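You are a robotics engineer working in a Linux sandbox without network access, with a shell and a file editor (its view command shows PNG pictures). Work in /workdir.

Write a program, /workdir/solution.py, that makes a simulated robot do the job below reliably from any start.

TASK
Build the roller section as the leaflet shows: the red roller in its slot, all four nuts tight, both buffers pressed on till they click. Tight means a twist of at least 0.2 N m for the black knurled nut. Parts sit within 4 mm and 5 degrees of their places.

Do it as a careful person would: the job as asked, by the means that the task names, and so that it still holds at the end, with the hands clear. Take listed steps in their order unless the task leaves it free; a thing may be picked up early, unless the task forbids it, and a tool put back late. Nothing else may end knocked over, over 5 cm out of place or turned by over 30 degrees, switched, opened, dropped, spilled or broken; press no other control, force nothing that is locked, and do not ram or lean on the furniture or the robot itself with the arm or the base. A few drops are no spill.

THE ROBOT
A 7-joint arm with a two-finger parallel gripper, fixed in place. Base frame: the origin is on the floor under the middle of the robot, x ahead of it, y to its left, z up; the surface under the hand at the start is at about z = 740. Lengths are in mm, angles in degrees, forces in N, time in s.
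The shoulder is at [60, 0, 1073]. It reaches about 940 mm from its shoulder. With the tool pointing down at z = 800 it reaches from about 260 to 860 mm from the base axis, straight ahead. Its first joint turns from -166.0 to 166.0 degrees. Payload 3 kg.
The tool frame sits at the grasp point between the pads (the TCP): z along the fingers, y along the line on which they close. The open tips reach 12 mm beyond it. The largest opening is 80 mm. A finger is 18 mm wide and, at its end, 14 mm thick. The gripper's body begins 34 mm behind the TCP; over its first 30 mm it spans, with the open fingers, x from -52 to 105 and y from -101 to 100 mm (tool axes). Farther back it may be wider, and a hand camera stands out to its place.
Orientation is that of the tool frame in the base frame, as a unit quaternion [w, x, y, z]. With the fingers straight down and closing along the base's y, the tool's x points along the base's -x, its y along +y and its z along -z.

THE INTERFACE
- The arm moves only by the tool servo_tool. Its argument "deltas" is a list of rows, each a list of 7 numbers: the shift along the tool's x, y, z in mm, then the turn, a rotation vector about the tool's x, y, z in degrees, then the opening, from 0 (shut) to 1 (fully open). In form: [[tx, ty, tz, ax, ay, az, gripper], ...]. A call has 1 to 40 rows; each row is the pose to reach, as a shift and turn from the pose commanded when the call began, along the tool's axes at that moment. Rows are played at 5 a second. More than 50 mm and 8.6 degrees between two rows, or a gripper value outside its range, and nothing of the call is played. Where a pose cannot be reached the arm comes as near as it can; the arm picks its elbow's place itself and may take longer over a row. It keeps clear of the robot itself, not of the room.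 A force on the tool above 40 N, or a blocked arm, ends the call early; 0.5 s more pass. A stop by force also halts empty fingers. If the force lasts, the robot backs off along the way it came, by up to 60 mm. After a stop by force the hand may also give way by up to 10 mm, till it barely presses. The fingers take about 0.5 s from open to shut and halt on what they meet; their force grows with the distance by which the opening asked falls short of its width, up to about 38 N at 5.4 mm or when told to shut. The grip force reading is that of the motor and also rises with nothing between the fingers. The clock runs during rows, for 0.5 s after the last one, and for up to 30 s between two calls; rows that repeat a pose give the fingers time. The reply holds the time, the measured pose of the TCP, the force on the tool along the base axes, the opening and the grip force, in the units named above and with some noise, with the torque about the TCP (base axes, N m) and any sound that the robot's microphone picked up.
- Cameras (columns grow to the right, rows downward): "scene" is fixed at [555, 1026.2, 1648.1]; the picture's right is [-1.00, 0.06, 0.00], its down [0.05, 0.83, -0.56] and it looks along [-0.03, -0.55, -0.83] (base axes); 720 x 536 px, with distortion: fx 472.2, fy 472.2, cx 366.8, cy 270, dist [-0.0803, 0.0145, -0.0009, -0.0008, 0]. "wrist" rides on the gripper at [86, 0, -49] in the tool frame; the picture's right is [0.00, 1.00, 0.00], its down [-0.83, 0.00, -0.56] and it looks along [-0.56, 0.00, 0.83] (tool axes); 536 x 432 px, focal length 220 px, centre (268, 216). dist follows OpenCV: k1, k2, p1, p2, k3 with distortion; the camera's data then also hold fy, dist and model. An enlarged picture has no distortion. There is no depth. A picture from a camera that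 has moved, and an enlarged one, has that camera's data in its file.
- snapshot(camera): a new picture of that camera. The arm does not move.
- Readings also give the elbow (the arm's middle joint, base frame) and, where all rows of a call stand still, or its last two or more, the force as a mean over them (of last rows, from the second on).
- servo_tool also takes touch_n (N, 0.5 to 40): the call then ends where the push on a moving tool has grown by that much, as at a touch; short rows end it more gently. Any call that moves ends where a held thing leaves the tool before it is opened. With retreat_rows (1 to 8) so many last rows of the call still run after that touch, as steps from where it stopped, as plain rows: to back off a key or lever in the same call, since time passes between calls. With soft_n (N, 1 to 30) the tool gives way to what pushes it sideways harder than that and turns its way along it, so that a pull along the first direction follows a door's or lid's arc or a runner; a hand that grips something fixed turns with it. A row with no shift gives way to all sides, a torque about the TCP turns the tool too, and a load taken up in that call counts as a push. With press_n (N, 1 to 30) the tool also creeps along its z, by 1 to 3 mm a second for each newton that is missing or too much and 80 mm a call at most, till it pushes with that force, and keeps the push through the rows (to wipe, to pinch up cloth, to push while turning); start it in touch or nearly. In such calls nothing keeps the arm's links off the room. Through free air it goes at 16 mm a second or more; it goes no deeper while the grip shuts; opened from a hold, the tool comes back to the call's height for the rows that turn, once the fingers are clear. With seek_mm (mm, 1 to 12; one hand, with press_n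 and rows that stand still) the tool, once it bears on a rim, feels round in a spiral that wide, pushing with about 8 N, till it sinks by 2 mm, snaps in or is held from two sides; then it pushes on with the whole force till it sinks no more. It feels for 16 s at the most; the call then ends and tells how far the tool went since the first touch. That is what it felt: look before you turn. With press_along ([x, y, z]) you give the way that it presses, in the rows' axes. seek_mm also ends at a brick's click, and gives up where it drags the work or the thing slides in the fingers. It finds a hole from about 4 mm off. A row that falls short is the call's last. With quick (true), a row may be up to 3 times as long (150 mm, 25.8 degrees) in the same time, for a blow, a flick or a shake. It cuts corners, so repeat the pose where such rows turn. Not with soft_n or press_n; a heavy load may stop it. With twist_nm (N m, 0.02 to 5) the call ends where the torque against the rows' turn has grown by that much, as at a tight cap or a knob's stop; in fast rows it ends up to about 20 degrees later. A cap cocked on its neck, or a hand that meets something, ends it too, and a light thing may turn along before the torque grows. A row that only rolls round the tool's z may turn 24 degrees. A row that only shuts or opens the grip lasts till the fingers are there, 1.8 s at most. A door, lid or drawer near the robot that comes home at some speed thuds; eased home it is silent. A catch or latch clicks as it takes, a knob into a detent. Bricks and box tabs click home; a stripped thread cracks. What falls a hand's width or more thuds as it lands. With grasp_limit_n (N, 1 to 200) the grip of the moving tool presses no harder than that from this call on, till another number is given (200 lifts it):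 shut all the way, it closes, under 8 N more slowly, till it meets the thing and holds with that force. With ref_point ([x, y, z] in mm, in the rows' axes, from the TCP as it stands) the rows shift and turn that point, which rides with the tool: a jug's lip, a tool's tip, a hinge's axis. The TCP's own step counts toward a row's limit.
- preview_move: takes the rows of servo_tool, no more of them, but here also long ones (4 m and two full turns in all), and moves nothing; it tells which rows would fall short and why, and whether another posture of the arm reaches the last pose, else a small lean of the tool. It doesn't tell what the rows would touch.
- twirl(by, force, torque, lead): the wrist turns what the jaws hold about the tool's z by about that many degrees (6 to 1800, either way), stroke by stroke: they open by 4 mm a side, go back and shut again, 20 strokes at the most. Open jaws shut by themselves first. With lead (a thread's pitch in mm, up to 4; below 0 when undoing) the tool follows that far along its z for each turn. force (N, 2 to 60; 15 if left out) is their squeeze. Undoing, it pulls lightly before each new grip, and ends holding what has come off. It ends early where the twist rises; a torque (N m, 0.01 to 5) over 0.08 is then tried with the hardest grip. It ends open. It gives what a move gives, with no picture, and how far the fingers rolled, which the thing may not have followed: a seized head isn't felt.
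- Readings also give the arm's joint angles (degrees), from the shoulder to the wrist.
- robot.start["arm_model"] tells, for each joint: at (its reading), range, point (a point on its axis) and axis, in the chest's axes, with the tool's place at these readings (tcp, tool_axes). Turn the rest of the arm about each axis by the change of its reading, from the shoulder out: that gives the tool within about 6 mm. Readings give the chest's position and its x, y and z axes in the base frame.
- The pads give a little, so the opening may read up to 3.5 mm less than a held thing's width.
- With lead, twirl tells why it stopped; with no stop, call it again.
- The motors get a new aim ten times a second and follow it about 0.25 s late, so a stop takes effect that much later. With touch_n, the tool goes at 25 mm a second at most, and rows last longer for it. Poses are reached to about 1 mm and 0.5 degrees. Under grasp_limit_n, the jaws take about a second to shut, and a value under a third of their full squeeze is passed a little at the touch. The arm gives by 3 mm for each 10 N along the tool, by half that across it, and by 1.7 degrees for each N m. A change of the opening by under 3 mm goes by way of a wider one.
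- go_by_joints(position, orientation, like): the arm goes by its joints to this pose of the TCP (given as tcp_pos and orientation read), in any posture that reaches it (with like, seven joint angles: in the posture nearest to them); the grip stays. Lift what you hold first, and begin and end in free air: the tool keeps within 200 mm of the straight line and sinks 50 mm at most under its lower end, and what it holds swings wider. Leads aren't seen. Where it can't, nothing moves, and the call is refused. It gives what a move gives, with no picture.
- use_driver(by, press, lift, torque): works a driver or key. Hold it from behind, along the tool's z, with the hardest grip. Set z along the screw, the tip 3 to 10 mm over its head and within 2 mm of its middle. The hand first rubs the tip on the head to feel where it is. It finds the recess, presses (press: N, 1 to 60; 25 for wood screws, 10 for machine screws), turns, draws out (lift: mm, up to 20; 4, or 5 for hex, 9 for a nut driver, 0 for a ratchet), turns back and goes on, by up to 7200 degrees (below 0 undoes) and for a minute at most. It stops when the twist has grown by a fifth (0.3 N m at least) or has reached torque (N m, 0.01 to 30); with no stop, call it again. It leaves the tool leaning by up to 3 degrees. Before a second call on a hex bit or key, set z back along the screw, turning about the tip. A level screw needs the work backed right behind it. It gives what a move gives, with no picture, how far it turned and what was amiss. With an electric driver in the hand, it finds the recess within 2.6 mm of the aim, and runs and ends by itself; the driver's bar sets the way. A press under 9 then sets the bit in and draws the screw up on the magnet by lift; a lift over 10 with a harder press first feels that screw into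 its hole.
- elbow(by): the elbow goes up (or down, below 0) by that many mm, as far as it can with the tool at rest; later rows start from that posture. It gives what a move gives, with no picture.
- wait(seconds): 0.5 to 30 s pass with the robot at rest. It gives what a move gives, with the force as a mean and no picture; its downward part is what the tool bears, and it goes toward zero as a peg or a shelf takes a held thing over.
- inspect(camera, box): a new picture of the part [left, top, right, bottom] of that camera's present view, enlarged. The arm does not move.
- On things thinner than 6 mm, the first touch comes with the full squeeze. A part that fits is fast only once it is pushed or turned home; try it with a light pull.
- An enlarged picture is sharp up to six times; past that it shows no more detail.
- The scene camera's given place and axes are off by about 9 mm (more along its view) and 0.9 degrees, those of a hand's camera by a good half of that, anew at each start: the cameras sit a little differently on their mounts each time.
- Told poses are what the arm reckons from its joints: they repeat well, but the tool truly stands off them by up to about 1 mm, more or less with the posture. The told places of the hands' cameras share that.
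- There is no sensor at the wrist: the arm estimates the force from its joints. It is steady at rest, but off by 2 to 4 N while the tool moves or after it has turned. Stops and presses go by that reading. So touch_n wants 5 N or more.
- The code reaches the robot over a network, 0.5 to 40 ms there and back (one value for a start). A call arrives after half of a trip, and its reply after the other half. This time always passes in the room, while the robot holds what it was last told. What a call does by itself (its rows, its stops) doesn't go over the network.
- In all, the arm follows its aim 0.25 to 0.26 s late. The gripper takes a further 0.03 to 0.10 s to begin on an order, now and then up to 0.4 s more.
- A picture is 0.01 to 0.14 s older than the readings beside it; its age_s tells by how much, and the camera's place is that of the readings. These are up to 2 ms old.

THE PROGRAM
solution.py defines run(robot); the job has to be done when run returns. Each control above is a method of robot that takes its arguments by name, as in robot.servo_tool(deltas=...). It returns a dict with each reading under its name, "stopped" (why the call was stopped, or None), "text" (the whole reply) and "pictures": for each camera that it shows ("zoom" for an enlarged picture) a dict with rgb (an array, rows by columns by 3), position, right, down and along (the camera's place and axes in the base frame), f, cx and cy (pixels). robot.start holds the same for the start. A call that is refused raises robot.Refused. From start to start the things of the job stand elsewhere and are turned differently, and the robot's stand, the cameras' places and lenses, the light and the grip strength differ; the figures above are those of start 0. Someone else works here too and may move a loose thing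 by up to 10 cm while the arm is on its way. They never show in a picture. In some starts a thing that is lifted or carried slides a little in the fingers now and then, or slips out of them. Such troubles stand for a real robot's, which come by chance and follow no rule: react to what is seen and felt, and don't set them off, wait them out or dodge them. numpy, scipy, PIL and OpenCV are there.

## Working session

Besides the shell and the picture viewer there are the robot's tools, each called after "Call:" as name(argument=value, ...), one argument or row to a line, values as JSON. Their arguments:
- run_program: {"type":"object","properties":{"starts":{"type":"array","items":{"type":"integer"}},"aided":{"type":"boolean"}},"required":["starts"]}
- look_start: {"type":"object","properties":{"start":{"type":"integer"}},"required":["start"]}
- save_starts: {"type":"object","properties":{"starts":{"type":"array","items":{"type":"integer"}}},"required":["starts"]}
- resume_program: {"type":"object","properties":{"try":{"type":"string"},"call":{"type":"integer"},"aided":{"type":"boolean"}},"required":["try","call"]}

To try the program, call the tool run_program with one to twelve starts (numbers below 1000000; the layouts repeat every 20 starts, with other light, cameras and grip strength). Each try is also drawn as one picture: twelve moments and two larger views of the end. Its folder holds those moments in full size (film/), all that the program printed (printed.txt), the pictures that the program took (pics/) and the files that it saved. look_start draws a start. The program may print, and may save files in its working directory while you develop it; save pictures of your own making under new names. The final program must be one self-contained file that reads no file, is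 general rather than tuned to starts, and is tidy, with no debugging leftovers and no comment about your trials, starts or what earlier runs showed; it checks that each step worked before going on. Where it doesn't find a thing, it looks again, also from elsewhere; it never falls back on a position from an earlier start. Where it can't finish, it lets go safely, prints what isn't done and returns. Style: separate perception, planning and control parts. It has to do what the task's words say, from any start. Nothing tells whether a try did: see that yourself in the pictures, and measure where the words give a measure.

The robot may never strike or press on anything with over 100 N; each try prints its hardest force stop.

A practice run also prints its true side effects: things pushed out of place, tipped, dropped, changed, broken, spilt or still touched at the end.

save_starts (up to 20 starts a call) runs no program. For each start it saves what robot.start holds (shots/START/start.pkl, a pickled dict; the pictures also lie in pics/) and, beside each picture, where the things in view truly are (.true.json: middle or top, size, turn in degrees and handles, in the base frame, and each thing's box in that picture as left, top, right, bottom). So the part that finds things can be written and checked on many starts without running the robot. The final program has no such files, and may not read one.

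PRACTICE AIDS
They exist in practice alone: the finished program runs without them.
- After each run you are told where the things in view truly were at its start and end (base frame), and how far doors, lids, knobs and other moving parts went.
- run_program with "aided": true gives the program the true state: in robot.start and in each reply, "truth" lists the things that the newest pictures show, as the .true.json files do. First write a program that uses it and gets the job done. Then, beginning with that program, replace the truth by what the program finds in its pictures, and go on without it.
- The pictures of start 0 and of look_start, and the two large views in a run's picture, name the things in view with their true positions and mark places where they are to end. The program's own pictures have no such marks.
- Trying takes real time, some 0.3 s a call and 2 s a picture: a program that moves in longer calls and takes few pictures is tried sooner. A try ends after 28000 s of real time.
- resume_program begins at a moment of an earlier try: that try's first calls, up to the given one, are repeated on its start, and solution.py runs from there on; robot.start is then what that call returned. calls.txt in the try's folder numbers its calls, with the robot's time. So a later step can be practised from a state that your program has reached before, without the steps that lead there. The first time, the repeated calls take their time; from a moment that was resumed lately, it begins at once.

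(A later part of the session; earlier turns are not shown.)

View /workdir/runs/071_start244/film.png

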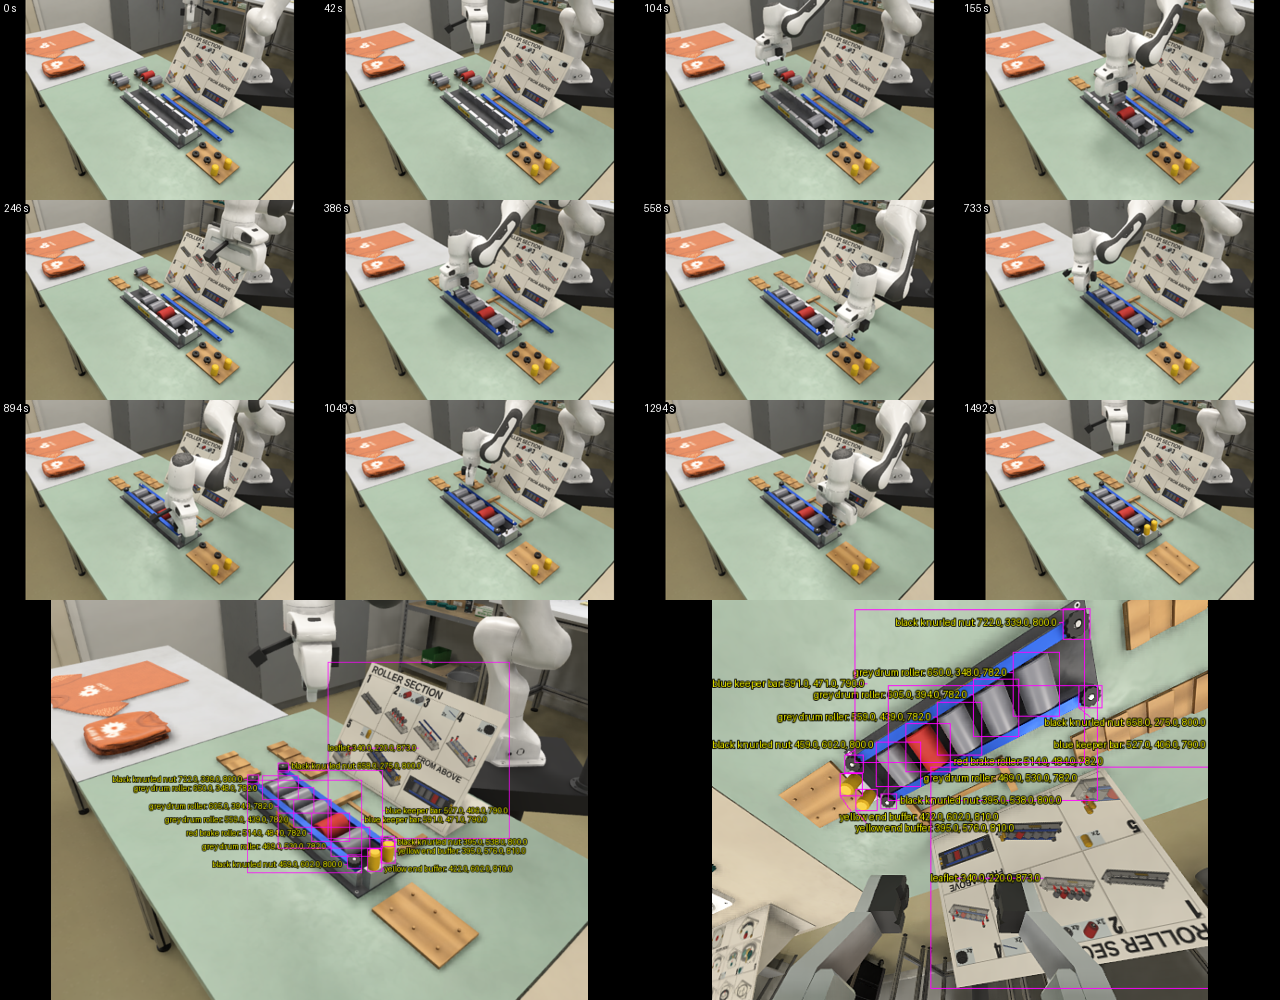

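Call:
run_program(
  starts=[251,252,253,255,256,257,258,259,261,267,274,260],
)

```text
start 251: the program ran to its end; ended at 1184 s after 730 calls; force stops 0; side effects: none; picture: runs/072_start251/film.png
truly, at the start (base frame, mm): grey drum roller middle [695.0, 90.0, 770.0], turned 135.0 degrees; grey drum roller middle [599.0, 186.0, 770.0], turned 135.0 degrees; grey drum roller middle [827.0, 170.0, 770.0], turned 135.0 degrees; red brake roller middle [647.0, 138.0, 770.0], turned 135.0 degrees; grey drum roller middle [779.0, 218.0, 770.0], turned 135.0 degrees; blue keeper bar middle [445.0, 422.0, 758.0], turned 134.0 degrees; blue keeper bar middle [388.0, 369.0, 758.0], turned 133.0 degrees; black knurled nut middle [383.0, 671.0, 753.0], turned 135.0 degrees; black knurled nut middle [338.0, 690.0, 753.0], turned 135.0 degrees; yellow end buffer middle [319.0, 746.0, 768.0], turned 139.0 degrees; black knurled nut middle [351.0, 642.0, 753.0], turned 133.0 degrees; black knurled nut middle [279.0, 679.0, 753.0], turned 123.0 degrees; yellow end buffer middle [258.0, 723.0, 768.0], turned 138.0 degrees; leaflet middle [336.0, 215.0, 873.0], turned 135.0 degrees
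truly, at the end (base frame, mm): grey drum roller middle [650.0, 349.0, 782.0], turned 135.0 degrees; grey drum roller middle [604.0, 394.0, 782.0], turned 135.0 degrees; grey drum roller middle [559.0, 440.0, 782.0], turned 135.0 degrees; red brake roller middle [514.0, 485.0, 782.0], turned 135.0 degrees; grey drum roller middle [469.0, 530.0, 782.0], turned 135.0 degrees; blue keeper bar middle [591.0, 471.0, 790.0], turned 135.0 degrees; blue keeper bar middle [526.0, 407.0, 790.0], turned 135.0 degrees; black knurled nut middle [722.0, 339.0, 800.0], turned 111.0 degrees; black knurled nut middle [459.0, 602.0, 800.0], turned 110.0 degrees; yellow end buffer middle [421.0, 602.0, 810.0], turned 138.0 degrees; black knurled nut middle [658.0, 275.0, 800.0], turned 93.0 degrees; black knurled nut middle [395.0, 538.0, 800.0], turned 95.0 degrees; yellow end buffer middle [395.0, 576.0, 810.0], turned -177.0 degrees; leaflet middle [336.0, 215.0, 873.0], turned 135.0 degrees
The roller section is built.

start 252: the program ran to its end; ended at 1407 s after 921 calls; force stops 0; side effects: none; picture: runs/072_start252/film.png
truly, at the start (base frame, mm): grey drum roller middle [695.0, 90.0, 770.0], turned 135.0 degrees; grey drum roller middle [599.0, 186.0, 770.0], turned 135.0 degrees; grey drum roller middle [827.0, 170.0, 770.0], turned 135.0 degrees; red brake roller middle [647.0, 138.0, 770.0], turned 135.0 degrees; grey drum roller middle [779.0, 218.0, 770.0], turned 135.0 degrees; blue keeper bar middle [396.0, 440.0, 758.0], turned 133.0 degrees; blue keeper bar middle [367.0, 394.0, 758.0], turned 133.0 degrees; black knurled nut middle [383.0, 672.0, 753.0], turned 136.0 degrees; black knurled nut middle [329.0, 704.0, 753.0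], turned 131.0 degrees; yellow end buffer middle [294.0, 737.0, 768.0], turned 137.0 degrees; black knurled nut middle [340.0, 629.0, 753.0], turned 135.0 degrees; black knurled nut middle [302.0, 668.0, 753.0], turned 132.0 degrees; yellow end buffer middle [261.0, 708.0, 768.0], turned 135.0 degrees; leaflet middle [314.0, 250.0, 873.0], turned 134.0 degrees
truly, at the end (base frame, mm): grey drum roller middle [650.0, 349.0, 782.0], turned 135.0 degrees; grey drum roller middle [604.0, 394.0, 782.0], turned 135.0 degrees; grey drum roller middle [560.0, 439.0, 782.0], turned 135.0 degrees; red brake roller middle [514.0, 484.0, 782.0], turned 135.0 degrees; grey drum roller middle [469.0, 530.0, 782.0], turned 135.0 degrees; blue keeper bar middle [591.0, 471.0, 790.0], turned 135.0 degrees; blue keeper bar middle [527.0, 406.0, 790.0], turned 135.0 degrees; black knurled nut middle [722.0, 339.0, 800.0], turned 112.0 degrees; black knurled nut middle [459.0, 602.0, 800.0], turned 106.0 degrees; yellow end buffer middle [422.0, 602.0, 810.0], turned 137.0 degrees; black knurled nut middle [658.0, 275.0, 800.0], turned 110.0 degrees; black knurled nut middle [395.0, 538.0, 800.0], turned 107.0 degrees; yellow end buffer middle [395.0, 576.0, 810.0], turned 90.0 degrees; leaflet middle [314.0, 250.0, 873.0], turned 134.0 degrees
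The roller section is built.

start 253: the program ran to its end; ended at 1317 s after 749 calls; force stops 0; side effects: none; picture: runs/072_start253/film.png
truly, at the start (base frame, mm): grey drum roller middle [695.0, 90.0, 770.0], turned 135.0 degrees; grey drum roller middle [599.0, 186.0, 770.0], turned 135.0 degrees; grey drum roller middle [827.0, 170.0, 770.0], turned 135.0 degrees; red brake roller middle [647.0, 138.0, 770.0], turned 135.0 degrees; grey drum roller middle [779.0, 218.0, 770.0], turned 135.0 degrees; blue keeper bar middle [421.0, 411.0, 758.0], turned 137.0 degrees; blue keeper bar middle [346.0, 378.0, 748.0], turned 132.0 degrees; black knurled nut middle [380.0, 654.0, 753.0], turned 131.0 degrees; black knurled nut middle [342.0, 693.0, 753.0], turned 122.0 degrees; yellow end buffer middle [303.0, 748.0, 768.0], turned 125.0 degrees; black knurled nut middle [340.0, 629.0, 753.0], turned 135.0 degrees; black knurled nut middle [284.0, 672.0, 753.0], turned 135.0 degrees; yellow end buffer middle [246.0, 713.0, 768.0], turned 136.0 degrees
truly, at the end (base frame, mm): grey drum roller middle [650.0, 349.0, 782.0], turned 135.0 degrees; grey drum roller middle [605.0, 394.0, 782.0], turned -45.0 degrees; grey drum roller middle [559.0, 439.0, 782.0], turned 135.0 degrees; red brake roller middle [515.0, 484.0, 782.0], turned 135.0 degrees; grey drum roller middle [469.0, 530.0, 782.0], turned 135.0 degrees; blue keeper bar middle [591.0, 471.0, 790.0], turned 135.0 degrees; blue keeper bar middle [527.0, 407.0, 790.0], turned 135.0 degrees; black knurled nut middle [722.0, 339.0, 800.0], turned 109.0 degrees; black knurled nut middle [459.0, 602.0, 800.0], turned 97.0 degrees; yellow end buffer middle [422.0, 602.0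, 810.0], turned 125.0 degrees; black knurled nut middle [658.0, 275.0, 800.0], turned 89.0 degrees; black knurled nut middle [395.0, 538.0, 800.0], turned 113.0 degrees; yellow end buffer middle [395.0, 576.0, 810.0], turned 90.0 degrees; leaflet middle [323.0, 230.0, 873.0], turned 135.0 degrees
roller 4: the part slipped out of the fingers
bar 2: the keeper bar is not where it was
The roller section is built.

start 255: the program ran to its end; ended at 1235 s after 722 calls; force stops 0; side effects: none; picture: runs/072_start255/film.png
truly, at the start (base frame, mm): grey drum roller middle [695.0, 90.0, 770.0], turned 135.0 degrees; grey drum roller middle [599.0, 186.0, 770.0], turned 135.0 degrees; grey drum roller middle [827.0, 170.0, 770.0], turned 135.0 degrees; red brake roller middle [647.0, 138.0, 770.0], turned 135.0 degrees; grey drum roller middle [779.0, 218.0, 770.0], turned 135.0 degrees; blue keeper bar middle [427.0, 411.0, 758.0], turned 138.0 degrees; blue keeper bar middle [378.0, 368.0, 753.0], turned 140.0 degrees; black knurled nut middle [368.0, 664.0, 753.0], turned 130.0 degrees; black knurled nut middle [343.0, 710.0, 753.0], turned 142.0 degrees; yellow end buffer middle [305.0, 749.0, 768.0], turned 160.0 degrees; black knurled nut middle [340.0, 629.0, 753.0], turned 135.0 degrees; black knurled nut middle [301.0, 668.0, 753.0], turned 135.0 degrees; yellow end buffer middle [278.0, 706.0, 768.0], turned 139.0 degrees; leaflet middle [370.0, 178.0, 873.0], turned 134.0 degrees
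truly, at the end (base frame, mm): grey drum roller middle [650.0, 349.0, 782.0], turned 135.0 degrees; grey drum roller middle [605.0, 394.0, 782.0], turned 135.0 degrees; grey drum roller middle [559.0, 439.0, 782.0], turned 135.0 degrees; red brake roller middle [514.0, 484.0, 782.0], turned 135.0 degrees; grey drum roller middle [469.0, 529.0, 782.0], turned 135.0 degrees; blue keeper bar middle [591.0, 471.0, 790.0], turned 135.0 degrees; blue keeper bar middle [527.0, 406.0, 790.0], turned 135.0 degrees; black knurled nut middle [722.0, 339.0, 800.0], turned 109.0 degrees; black knurled nut middle [459.0, 602.0, 800.0], turned 120.0 degrees; yellow end buffer middle [421.0, 602.0, 810.0], turned 161.0 degrees; black knurled nut middle [658.0, 275.0, 800.0], turned 112.0 degrees; black knurled nut middle [395.0, 538.0, 800.0], turned 112.0 degrees; yellow end buffer middle [395.0, 576.0, 810.0], turned 94.0 degrees; leaflet middle [370.0, 178.0, 873.0], turned 134.0 degrees
The roller section is built.

start 256: the program ran to its end; ended at 1206 s after 714 calls; force stops 0; side effects: none; picture: runs/072_start256/film.png
truly, at the start (base frame, mm): grey drum roller middle [695.0, 90.0, 770.0], turned 135.0 degrees; grey drum roller middle [599.0, 186.0, 770.0], turned 135.0 degrees; grey drum roller middle [827.0, 170.0, 770.0], turned 135.0 degrees; red brake roller middle [647.0, 138.0, 770.0], turned 135.0 degrees; grey drum roller middle [779.0, 218.0, 770.0], turned 135.0 degrees; blue keeper bar middle [420.0, 415.0, 758.0], turned 132.0 degrees; blue keeper bar middle [376.0, 354.0, 748.0], turned 136.0 degrees; black knurled nut middle [381.0, 670.0, 753.0], turned 141.0 degrees; black knurled nut middle [333.0, 725.0, 753.0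], turned 118.0 degrees; yellow end buffer middle [283.0, 750.0, 768.0], turned 137.0 degrees; black knurled nut middle [340.0, 629.0, 753.0], turned 135.0 degrees; black knurled nut middle [315.0, 675.0, 753.0], turned 139.0 degrees; yellow end buffer middle [261.0, 690.0, 768.0], turned 135.0 degrees; leaflet middle [340.0, 220.0, 873.0], turned 135.0 degrees
truly, at the end (base frame, mm): grey drum roller middle [650.0, 349.0, 782.0], turned 135.0 degrees; grey drum roller middle [605.0, 394.0, 782.0], turned 135.0 degrees; grey drum roller middle [559.0, 440.0, 782.0], turned 135.0 degrees; red brake roller middle [514.0, 484.0, 782.0], turned 135.0 degrees; grey drum roller middle [469.0, 530.0, 782.0], turned 135.0 degrees; blue keeper bar middle [591.0, 471.0, 790.0], turned 135.0 degrees; blue keeper bar middle [526.0, 406.0, 790.0], turned 135.0 degrees; black knurled nut middle [722.0, 339.0, 800.0], turned 120.0 degrees; black knurled nut middle [459.0, 602.0, 800.0], turned 99.0 degrees; yellow end buffer middle [421.0, 602.0, 810.0], turned 137.0 degrees; black knurled nut middle [658.0, 275.0, 800.0], turned 115.0 degrees; black knurled nut middle [395.0, 538.0, 800.0], turned 118.0 degrees; yellow end buffer middle [395.0, 576.0, 810.0], turned 90.0 degrees; leaflet middle [340.0, 220.0, 873.0], turned 135.0 degrees
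The roller section is built.

start 257: the program ran to its end; ended at 1174 s after 712 calls; force stops 0; side effects: none; picture: runs/072_start257/film.png
truly, at the start (base frame, mm): grey drum roller middle [695.0, 90.0, 770.0], turned 135.0 degrees; grey drum roller middle [599.0, 186.0, 770.0], turned 135.0 degrees; grey drum roller middle [827.0, 170.0, 770.0], turned 135.0 degrees; red brake roller middle [647.0, 138.0, 770.0], turned 135.0 degrees; grey drum roller middle [779.0, 218.0, 770.0], turned 135.0 degrees; blue keeper bar middle [430.0, 416.0, 758.0], turned 135.0 degrees; blue keeper bar middle [387.0, 374.0, 758.0], turned 132.0 degrees; black knurled nut middle [383.0, 671.0, 753.0], turned 135.0 degrees; black knurled nut middle [331.0, 725.0, 753.0], turned 117.0 degrees; yellow end buffer middle [305.0, 767.0, 768.0], turned 139.0 degrees; black knurled nut middle [340.0, 629.0, 753.0], turned 135.0 degrees; black knurled nut middle [291.0, 685.0, 753.0], turned 111.0 degrees; yellow end buffer middle [260.0, 726.0, 768.0], turned 137.0 degrees; leaflet middle [340.0, 220.0, 873.0], turned 135.0 degrees
truly, at the end (base frame, mm): grey drum roller middle [650.0, 348.0, 782.0], turned 135.0 degrees; grey drum roller middle [605.0, 394.0, 782.0], turned 135.0 degrees; grey drum roller middle [560.0, 439.0, 782.0], turned 135.0 degrees; red brake roller middle [515.0, 484.0, 782.0], turned 135.0 degrees; grey drum roller middle [469.0, 529.0, 782.0], turned 135.0 degrees; blue keeper bar middle [591.0, 471.0, 790.0], turned 135.0 degrees; blue keeper bar middle [527.0, 406.0, 790.0], turned 135.0 degrees; black knurled nut middle [722.0, 339.0, 800.0], turned 112.0 degrees; black knurled nut middle [459.0, 602.0, 800.0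], turned 98.0 degrees; yellow end buffer middle [422.0, 602.0, 810.0], turned 140.0 degrees; black knurled nut middle [658.0, 275.0, 800.0], turned 112.0 degrees; black knurled nut middle [395.0, 538.0, 800.0], turned 89.0 degrees; yellow end buffer middle [395.0, 576.0, 810.0], turned 93.0 degrees; leaflet middle [340.0, 220.0, 873.0], turned 135.0 degrees
The roller section is built.

start 258: the program ran to its end; ended at 1180 s after 684 calls; force stops 0; side effects: none; picture: runs/072_start258/film.png
truly, at the start (base frame, mm): grey drum roller middle [695.0, 90.0, 770.0], turned 135.0 degrees; grey drum roller middle [599.0, 186.0, 770.0], turned 135.0 degrees; grey drum roller middle [827.0, 170.0, 770.0], turned 135.0 degrees; red brake roller middle [647.0, 138.0, 770.0], turned 135.0 degrees; grey drum roller middle [779.0, 218.0, 770.0], turned 135.0 degrees; blue keeper bar middle [400.0, 431.0, 758.0], turned 134.0 degrees; blue keeper bar middle [357.0, 383.0, 752.0], turned 138.0 degrees; black knurled nut middle [377.0, 653.0, 753.0], turned 132.0 degrees; black knurled nut middle [345.0, 685.0, 753.0], turned 129.0 degrees; yellow end buffer middle [289.0, 745.0, 768.0], turned 134.0 degrees; black knurled nut middle [340.0, 629.0, 753.0], turned 135.0 degrees; black knurled nut middle [301.0, 668.0, 753.0], turned 135.0 degrees; yellow end buffer middle [260.0, 692.0, 768.0], turned 142.0 degrees; leaflet middle [351.0, 201.0, 873.0], turned 135.0 degrees
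truly, at the end (base frame, mm): grey drum roller middle [650.0, 349.0, 782.0], turned 135.0 degrees; grey drum roller middle [605.0, 394.0, 782.0], turned 135.0 degrees; grey drum roller middle [560.0, 439.0, 782.0], turned 135.0 degrees; red brake roller middle [515.0, 484.0, 782.0], turned 135.0 degrees; grey drum roller middle [469.0, 529.0, 782.0], turned 135.0 degrees; blue keeper bar middle [591.0, 471.0, 790.0], turned 135.0 degrees; blue keeper bar middle [526.0, 406.0, 790.0], turned 135.0 degrees; black knurled nut middle [722.0, 339.0, 800.0], turned 113.0 degrees; black knurled nut middle [459.0, 602.0, 800.0], turned 109.0 degrees; yellow end buffer middle [422.0, 602.0, 810.0], turned 134.0 degrees; black knurled nut middle [658.0, 275.0, 800.0], turned 113.0 degrees; black knurled nut middle [395.0, 538.0, 800.0], turned 114.0 degrees; yellow end buffer middle [395.0, 576.0, 810.0], turned -174.0 degrees; leaflet middle [351.0, 201.0, 873.0], turned 135.0 degrees
The roller section is built.

start 259: the program ran to its end; ended at 1247 s after 746 calls; force stops 0; side effects: none; picture: runs/072_start259/film.png
truly, at the start (base frame, mm): grey drum roller middle [695.0, 90.0, 770.0], turned 135.0 degrees; grey drum roller middle [599.0, 186.0, 770.0], turned 135.0 degrees; grey drum roller middle [827.0, 170.0, 770.0], turned 135.0 degrees; red brake roller middle [647.0, 138.0, 770.0], turned 135.0 degrees; grey drum roller middle [779.0, 218.0, 770.0], turned 135.0 degrees; blue keeper bar middle [419.0, 408.0, 758.0], turned 135.0 degrees; blue keeper bar middle [393.0, 341.0, 744.0], turned 134.0 degrees; black knurled nut middle [397.0, 679.0, 753.0], turned 135.0 degrees; black knurled nut middle [356.0, 701.0, 753.0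], turned 138.0 degrees; yellow end buffer middle [302.0, 770.0, 768.0], turned 140.0 degrees; black knurled nut middle [351.0, 642.0, 753.0], turned 127.0 degrees; black knurled nut middle [317.0, 675.0, 753.0], turned 133.0 degrees; yellow end buffer middle [279.0, 727.0, 768.0], turned 131.0 degrees; leaflet middle [340.0, 220.0, 873.0], turned 135.0 degrees
truly, at the end (base frame, mm): grey drum roller middle [650.0, 349.0, 782.0], turned 135.0 degrees; grey drum roller middle [604.0, 394.0, 782.0], turned 135.0 degrees; grey drum roller middle [559.0, 440.0, 782.0], turned 135.0 degrees; red brake roller middle [514.0, 485.0, 782.0], turned 135.0 degrees; grey drum roller middle [469.0, 530.0, 782.0], turned 135.0 degrees; blue keeper bar middle [591.0, 471.0, 790.0], turned 135.0 degrees; blue keeper bar middle [527.0, 406.0, 790.0], turned 135.0 degrees; black knurled nut middle [722.0, 339.0, 800.0], turned 114.0 degrees; black knurled nut middle [459.0, 602.0, 800.0], turned 118.0 degrees; yellow end buffer middle [421.0, 602.0, 810.0], turned 140.0 degrees; black knurled nut middle [658.0, 275.0, 800.0], turned 92.0 degrees; black knurled nut middle [395.0, 538.0, 800.0], turned 112.0 degrees; yellow end buffer middle [395.0, 576.0, 810.0], turned 87.0 degrees; leaflet middle [340.0, 220.0, 873.0], turned 135.0 degrees
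bar 2: bar 2 did not go down into its place
The roller section is built.

start 261: the program ran to its end; ended at 1289 s after 751 calls; force stops 0; side effects: none; picture: runs/072_start261/film.png
truly, at the start (base frame, mm): grey drum roller middle [555.0, -428.0, 770.0], turned 90.0 degrees; grey drum roller middle [555.0, -292.0, 770.0], turned 90.0 degrees; grey drum roller middle [705.0, -464.0, 770.0], turned 90.0 degrees; red brake roller middle [555.0, -360.0, 770.0], turned 90.0 degrees; grey drum roller middle [705.0, -396.0, 770.0], turned 90.0 degrees; blue keeper bar middle [591.0, 23.0, 758.0], turned 87.0 degrees; blue keeper bar middle [535.0, 29.0, 758.0], turned 88.0 degrees; black knurled nut middle [754.0, 217.0, 753.0], turned 85.0 degrees; black knurled nut middle [729.0, 274.0, 753.0], turned 95.0 degrees; yellow end buffer middle [758.0, 325.0, 768.0], turned 81.0 degrees; black knurled nut middle [702.0, 206.0, 753.0], turned 91.0 degrees; black knurled nut middle [685.0, 260.0, 753.0], turned 90.0 degrees; yellow end buffer middle [692.0, 330.0, 768.0], turned 83.0 degrees; leaflet middle [392.0, -70.0, 873.0], turned 89.0 degrees
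truly, at the end (base frame, mm): grey drum roller middle [706.0, -213.0, 782.0], turned 90.0 degrees; grey drum roller middle [706.0, -149.0, 782.0], turned 90.0 degrees; grey drum roller middle [706.0, -85.0, 782.0], turned 90.0 degrees; red brake roller middle [706.0, -21.0, 782.0], turned 90.0 degrees; grey drum roller middle [706.0, 43.0, 782.0], turned 90.0 degrees; blue keeper bar middle [751.0, -85.0, 790.0], turned 90.0 degrees; blue keeper bar middle [659.0, -86.0, 790.0], turned 90.0 degrees; black knurled nut middle [750.0, -271.0, 800.0], turned 66.0 degrees; black knurled nut middle [750.0, 101.0, 800.0], turned 74.0 degrees; yellow end buffer middle [724.0, 128.0, 810.0], turned 82.0 degrees; black knurled nut middle [660.0, 101.0, 800.0], turned 86.0 degrees; black knurled nut middle [660.0, -271.0, 800.0], turned 71.0 degrees; yellow end buffer middle [686.0, 128.0, 810.0], turned 128.0 degrees; leaflet middle [392.0, -70.0, 873.0], turned 89.0 degrees
bar 1: the part slipped out of the fingers
nut 3: the part slipped out of the fingers
The roller section is built.

start 267: the program ran to its end; ended at 1259 s after 724 calls; force stops 0; side effects: none; picture: runs/072_start267/film.png
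truly, at the start (base frame, mm): grey drum roller middle [555.0, -428.0, 770.0], turned 90.0 degrees; grey drum roller middle [555.0, -292.0, 770.0], turned 90.0 degrees; grey drum roller middle [705.0, -464.0, 770.0], turned 90.0 degrees; red brake roller middle [555.0, -360.0, 770.0], turned 90.0 degrees; grey drum roller middle [705.0, -396.0, 770.0], turned 90.0 degrees; blue keeper bar middle [589.0, -9.0, 758.0], turned 90.0 degrees; blue keeper bar middle [513.0, 21.0, 744.0], turned 91.0 degrees; black knurled nut middle [728.0, 214.0, 753.0], turned 95.0 degrees; black knurled nut middle [745.0, 260.0, 753.0], turned 90.0 degrees; yellow end buffer middle [759.0, 325.0, 768.0], turned 90.0 degrees; black knurled nut middle [685.0, 204.0, 753.0], turned 90.0 degrees; black knurled nut middle [685.0, 260.0, 753.0], turned 90.0 degrees; yellow end buffer middle [698.0, 306.0, 768.0], turned 112.0 degrees; leaflet middle [388.0, -67.0, 873.0], turned 90.0 degrees
truly, at the end (base frame, mm): grey drum roller middle [706.0, -213.0, 782.0], turned 90.0 degrees; grey drum roller middle [706.0, -149.0, 782.0], turned 90.0 degrees; grey drum roller middle [706.0, -85.0, 782.0], turned 90.0 degrees; red brake roller middle [706.0, -21.0, 782.0], turned 90.0 degrees; grey drum roller middle [706.0, 43.0, 782.0], turned 90.0 degrees; blue keeper bar middle [751.0, -86.0, 790.0], turned 90.0 degrees; blue keeper bar middle [660.0, -85.0, 790.0], turned 90.0 degrees; black knurled nut middle [750.0, 101.0, 800.0], turned 72.0 degrees; black knurled nut middle [750.0, -271.0, 800.0], turned 67.0 degrees; yellow end buffer middle [724.0, 128.0, 810.0], turned 88.0 degrees; black knurled nut middle [660.0, -271.0, 800.0], turned 67.0 degrees; black knurled nut middle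 [660.0, 101.0, 800.0], turned 67.0 degrees; yellow end buffer middle [686.0, 128.0, 810.0], turned 68.0 degrees; leaflet middle [388.0, -67.0, 873.0], turned 90.0 degrees
roller 5: the hand has no room to take the grey roller
The roller section is built.

start 274: the program ran to its end; ended at 1211 s after 747 calls; force stops 0; side effects: none; picture: runs/072_start274/film.png
truly, at the start (base frame, mm): grey drum roller middle [555.0, -428.0, 770.0], turned 90.0 degrees; grey drum roller middle [555.0, -292.0, 770.0], turned 90.0 degrees; grey drum roller middle [705.0, -464.0, 770.0], turned 90.0 degrees; red brake roller middle [555.0, -360.0, 770.0], turned 90.0 degrees; grey drum roller middle [705.0, -396.0, 770.0], turned 90.0 degrees; blue keeper bar middle [598.0, -10.0, 758.0], turned 90.0 degrees; blue keeper bar middle [551.0, -4.0, 758.0], turned 91.0 degrees; black knurled nut middle [732.0, 216.0, 753.0], turned 88.0 degrees; black knurled nut middle [745.0, 260.0, 753.0], turned 90.0 degrees; yellow end buffer middle [725.0, 303.0, 768.0], turned 90.0 degrees; black knurled nut middle [673.0, 218.0, 753.0], turned 86.0 degrees; black knurled nut middle [685.0, 260.0, 753.0], turned 90.0 degrees; yellow end buffer middle [670.0, 301.0, 768.0], turned 93.0 degrees; leaflet middle [396.0, -85.0, 873.0], turned 90.0 degrees
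truly, at the end (base frame, mm): grey drum roller middle [706.0, -213.0, 782.0], turned 90.0 degrees; grey drum roller middle [706.0, -149.0, 782.0], turned 90.0 degrees; grey drum roller middle [706.0, -85.0, 782.0], turned 90.0 degrees; red brake roller middle [706.0, -21.0, 782.0], turned 90.0 degrees; grey drum roller middle [706.0, 43.0, 782.0], turned 90.0 degrees; blue keeper bar middle [751.0, -84.0, 790.0], turned 90.0 degrees; blue keeper bar middle [660.0, -86.0, 790.0], turned 90.0 degrees; black knurled nut middle [750.0, -271.0, 800.0], turned 68.0 degrees; black knurled nut middle [750.0, 101.0, 800.0], turned 67.0 degrees; yellow end buffer middle [724.0, 128.0, 810.0], turned 90.0 degrees; black knurled nut middle [660.0, -271.0, 800.0], turned 65.0 degrees; black knurled nut middle [660.0, 101.0, 800.0], turned 68.0 degrees; yellow end buffer middle [686.0, 128.0, 810.0], turned 138.0 degrees; leaflet middle [396.0, -85.0, 873.0], turned 90.0 degrees
The roller section is built.

start 260: the program ran to its end; ended at 1223 s after 736 calls; force stops 0; side effects: none; picture: runs/072_start260/film.png
truly, at the start (base frame, mm): grey drum roller middle [695.0, 90.0, 770.0], turned 135.0 degrees; grey drum roller middle [599.0, 186.0, 770.0], turned 135.0 degrees; grey drum roller middle [827.0, 170.0, 770.0], turned 135.0 degrees; red brake roller middle [647.0, 138.0, 770.0], turned 135.0 degrees; grey drum roller middle [779.0, 218.0, 770.0], turned 135.0 degrees; blue keeper bar middle [430.0, 416.0, 758.0], turned 135.0 degrees; blue keeper bar middle [386.0, 376.0, 758.0], turned 132.0 degrees; black knurled nut middle [383.0, 671.0, 753.0], turned 135.0 degrees; black knurled nut middle [343.0, 711.0, 753.0], turned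 135.0 degrees; yellow end buffer middle [286.0, 739.0, 768.0], turned 131.0 degrees; black knurled nut middle [343.0, 612.0, 753.0], turned 138.0 degrees; black knurled nut middle [313.0, 652.0, 753.0], turned 143.0 degrees; yellow end buffer middle [260.0, 706.0, 768.0], turned 130.0 degrees; leaflet middle [296.0, 268.0, 873.0], turned 135.0 degrees
truly, at the end (base frame, mm): grey drum roller middle [650.0, 349.0, 782.0], turned 135.0 degrees; grey drum roller middle [604.0, 394.0, 782.0], turned 135.0 degrees; grey drum roller middle [560.0, 439.0, 782.0], turned 135.0 degrees; red brake roller middle [514.0, 485.0, 782.0], turned 135.0 degrees; grey drum roller middle [469.0, 529.0, 782.0], turned 135.0 degrees; blue keeper bar middle [591.0, 471.0, 790.0], turned 135.0 degrees; blue keeper bar middle [526.0, 407.0, 790.0], turned 135.0 degrees; black knurled nut middle [722.0, 339.0, 800.0], turned 114.0 degrees; black knurled nut middle [459.0, 602.0, 800.0], turned 115.0 degrees; yellow end buffer middle [421.0, 602.0, 810.0], turned 131.0 degrees; black knurled nut middle [658.0, 275.0, 800.0], turned 116.0 degrees; black knurled nut middle [395.0, 538.0, 800.0], turned 122.0 degrees; yellow end buffer middle [395.0, 576.0, 810.0], turned 175.0 degrees; leaflet middle [296.0, 268.0, 873.0], turned 135.0 degrees
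The roller section is built.
```

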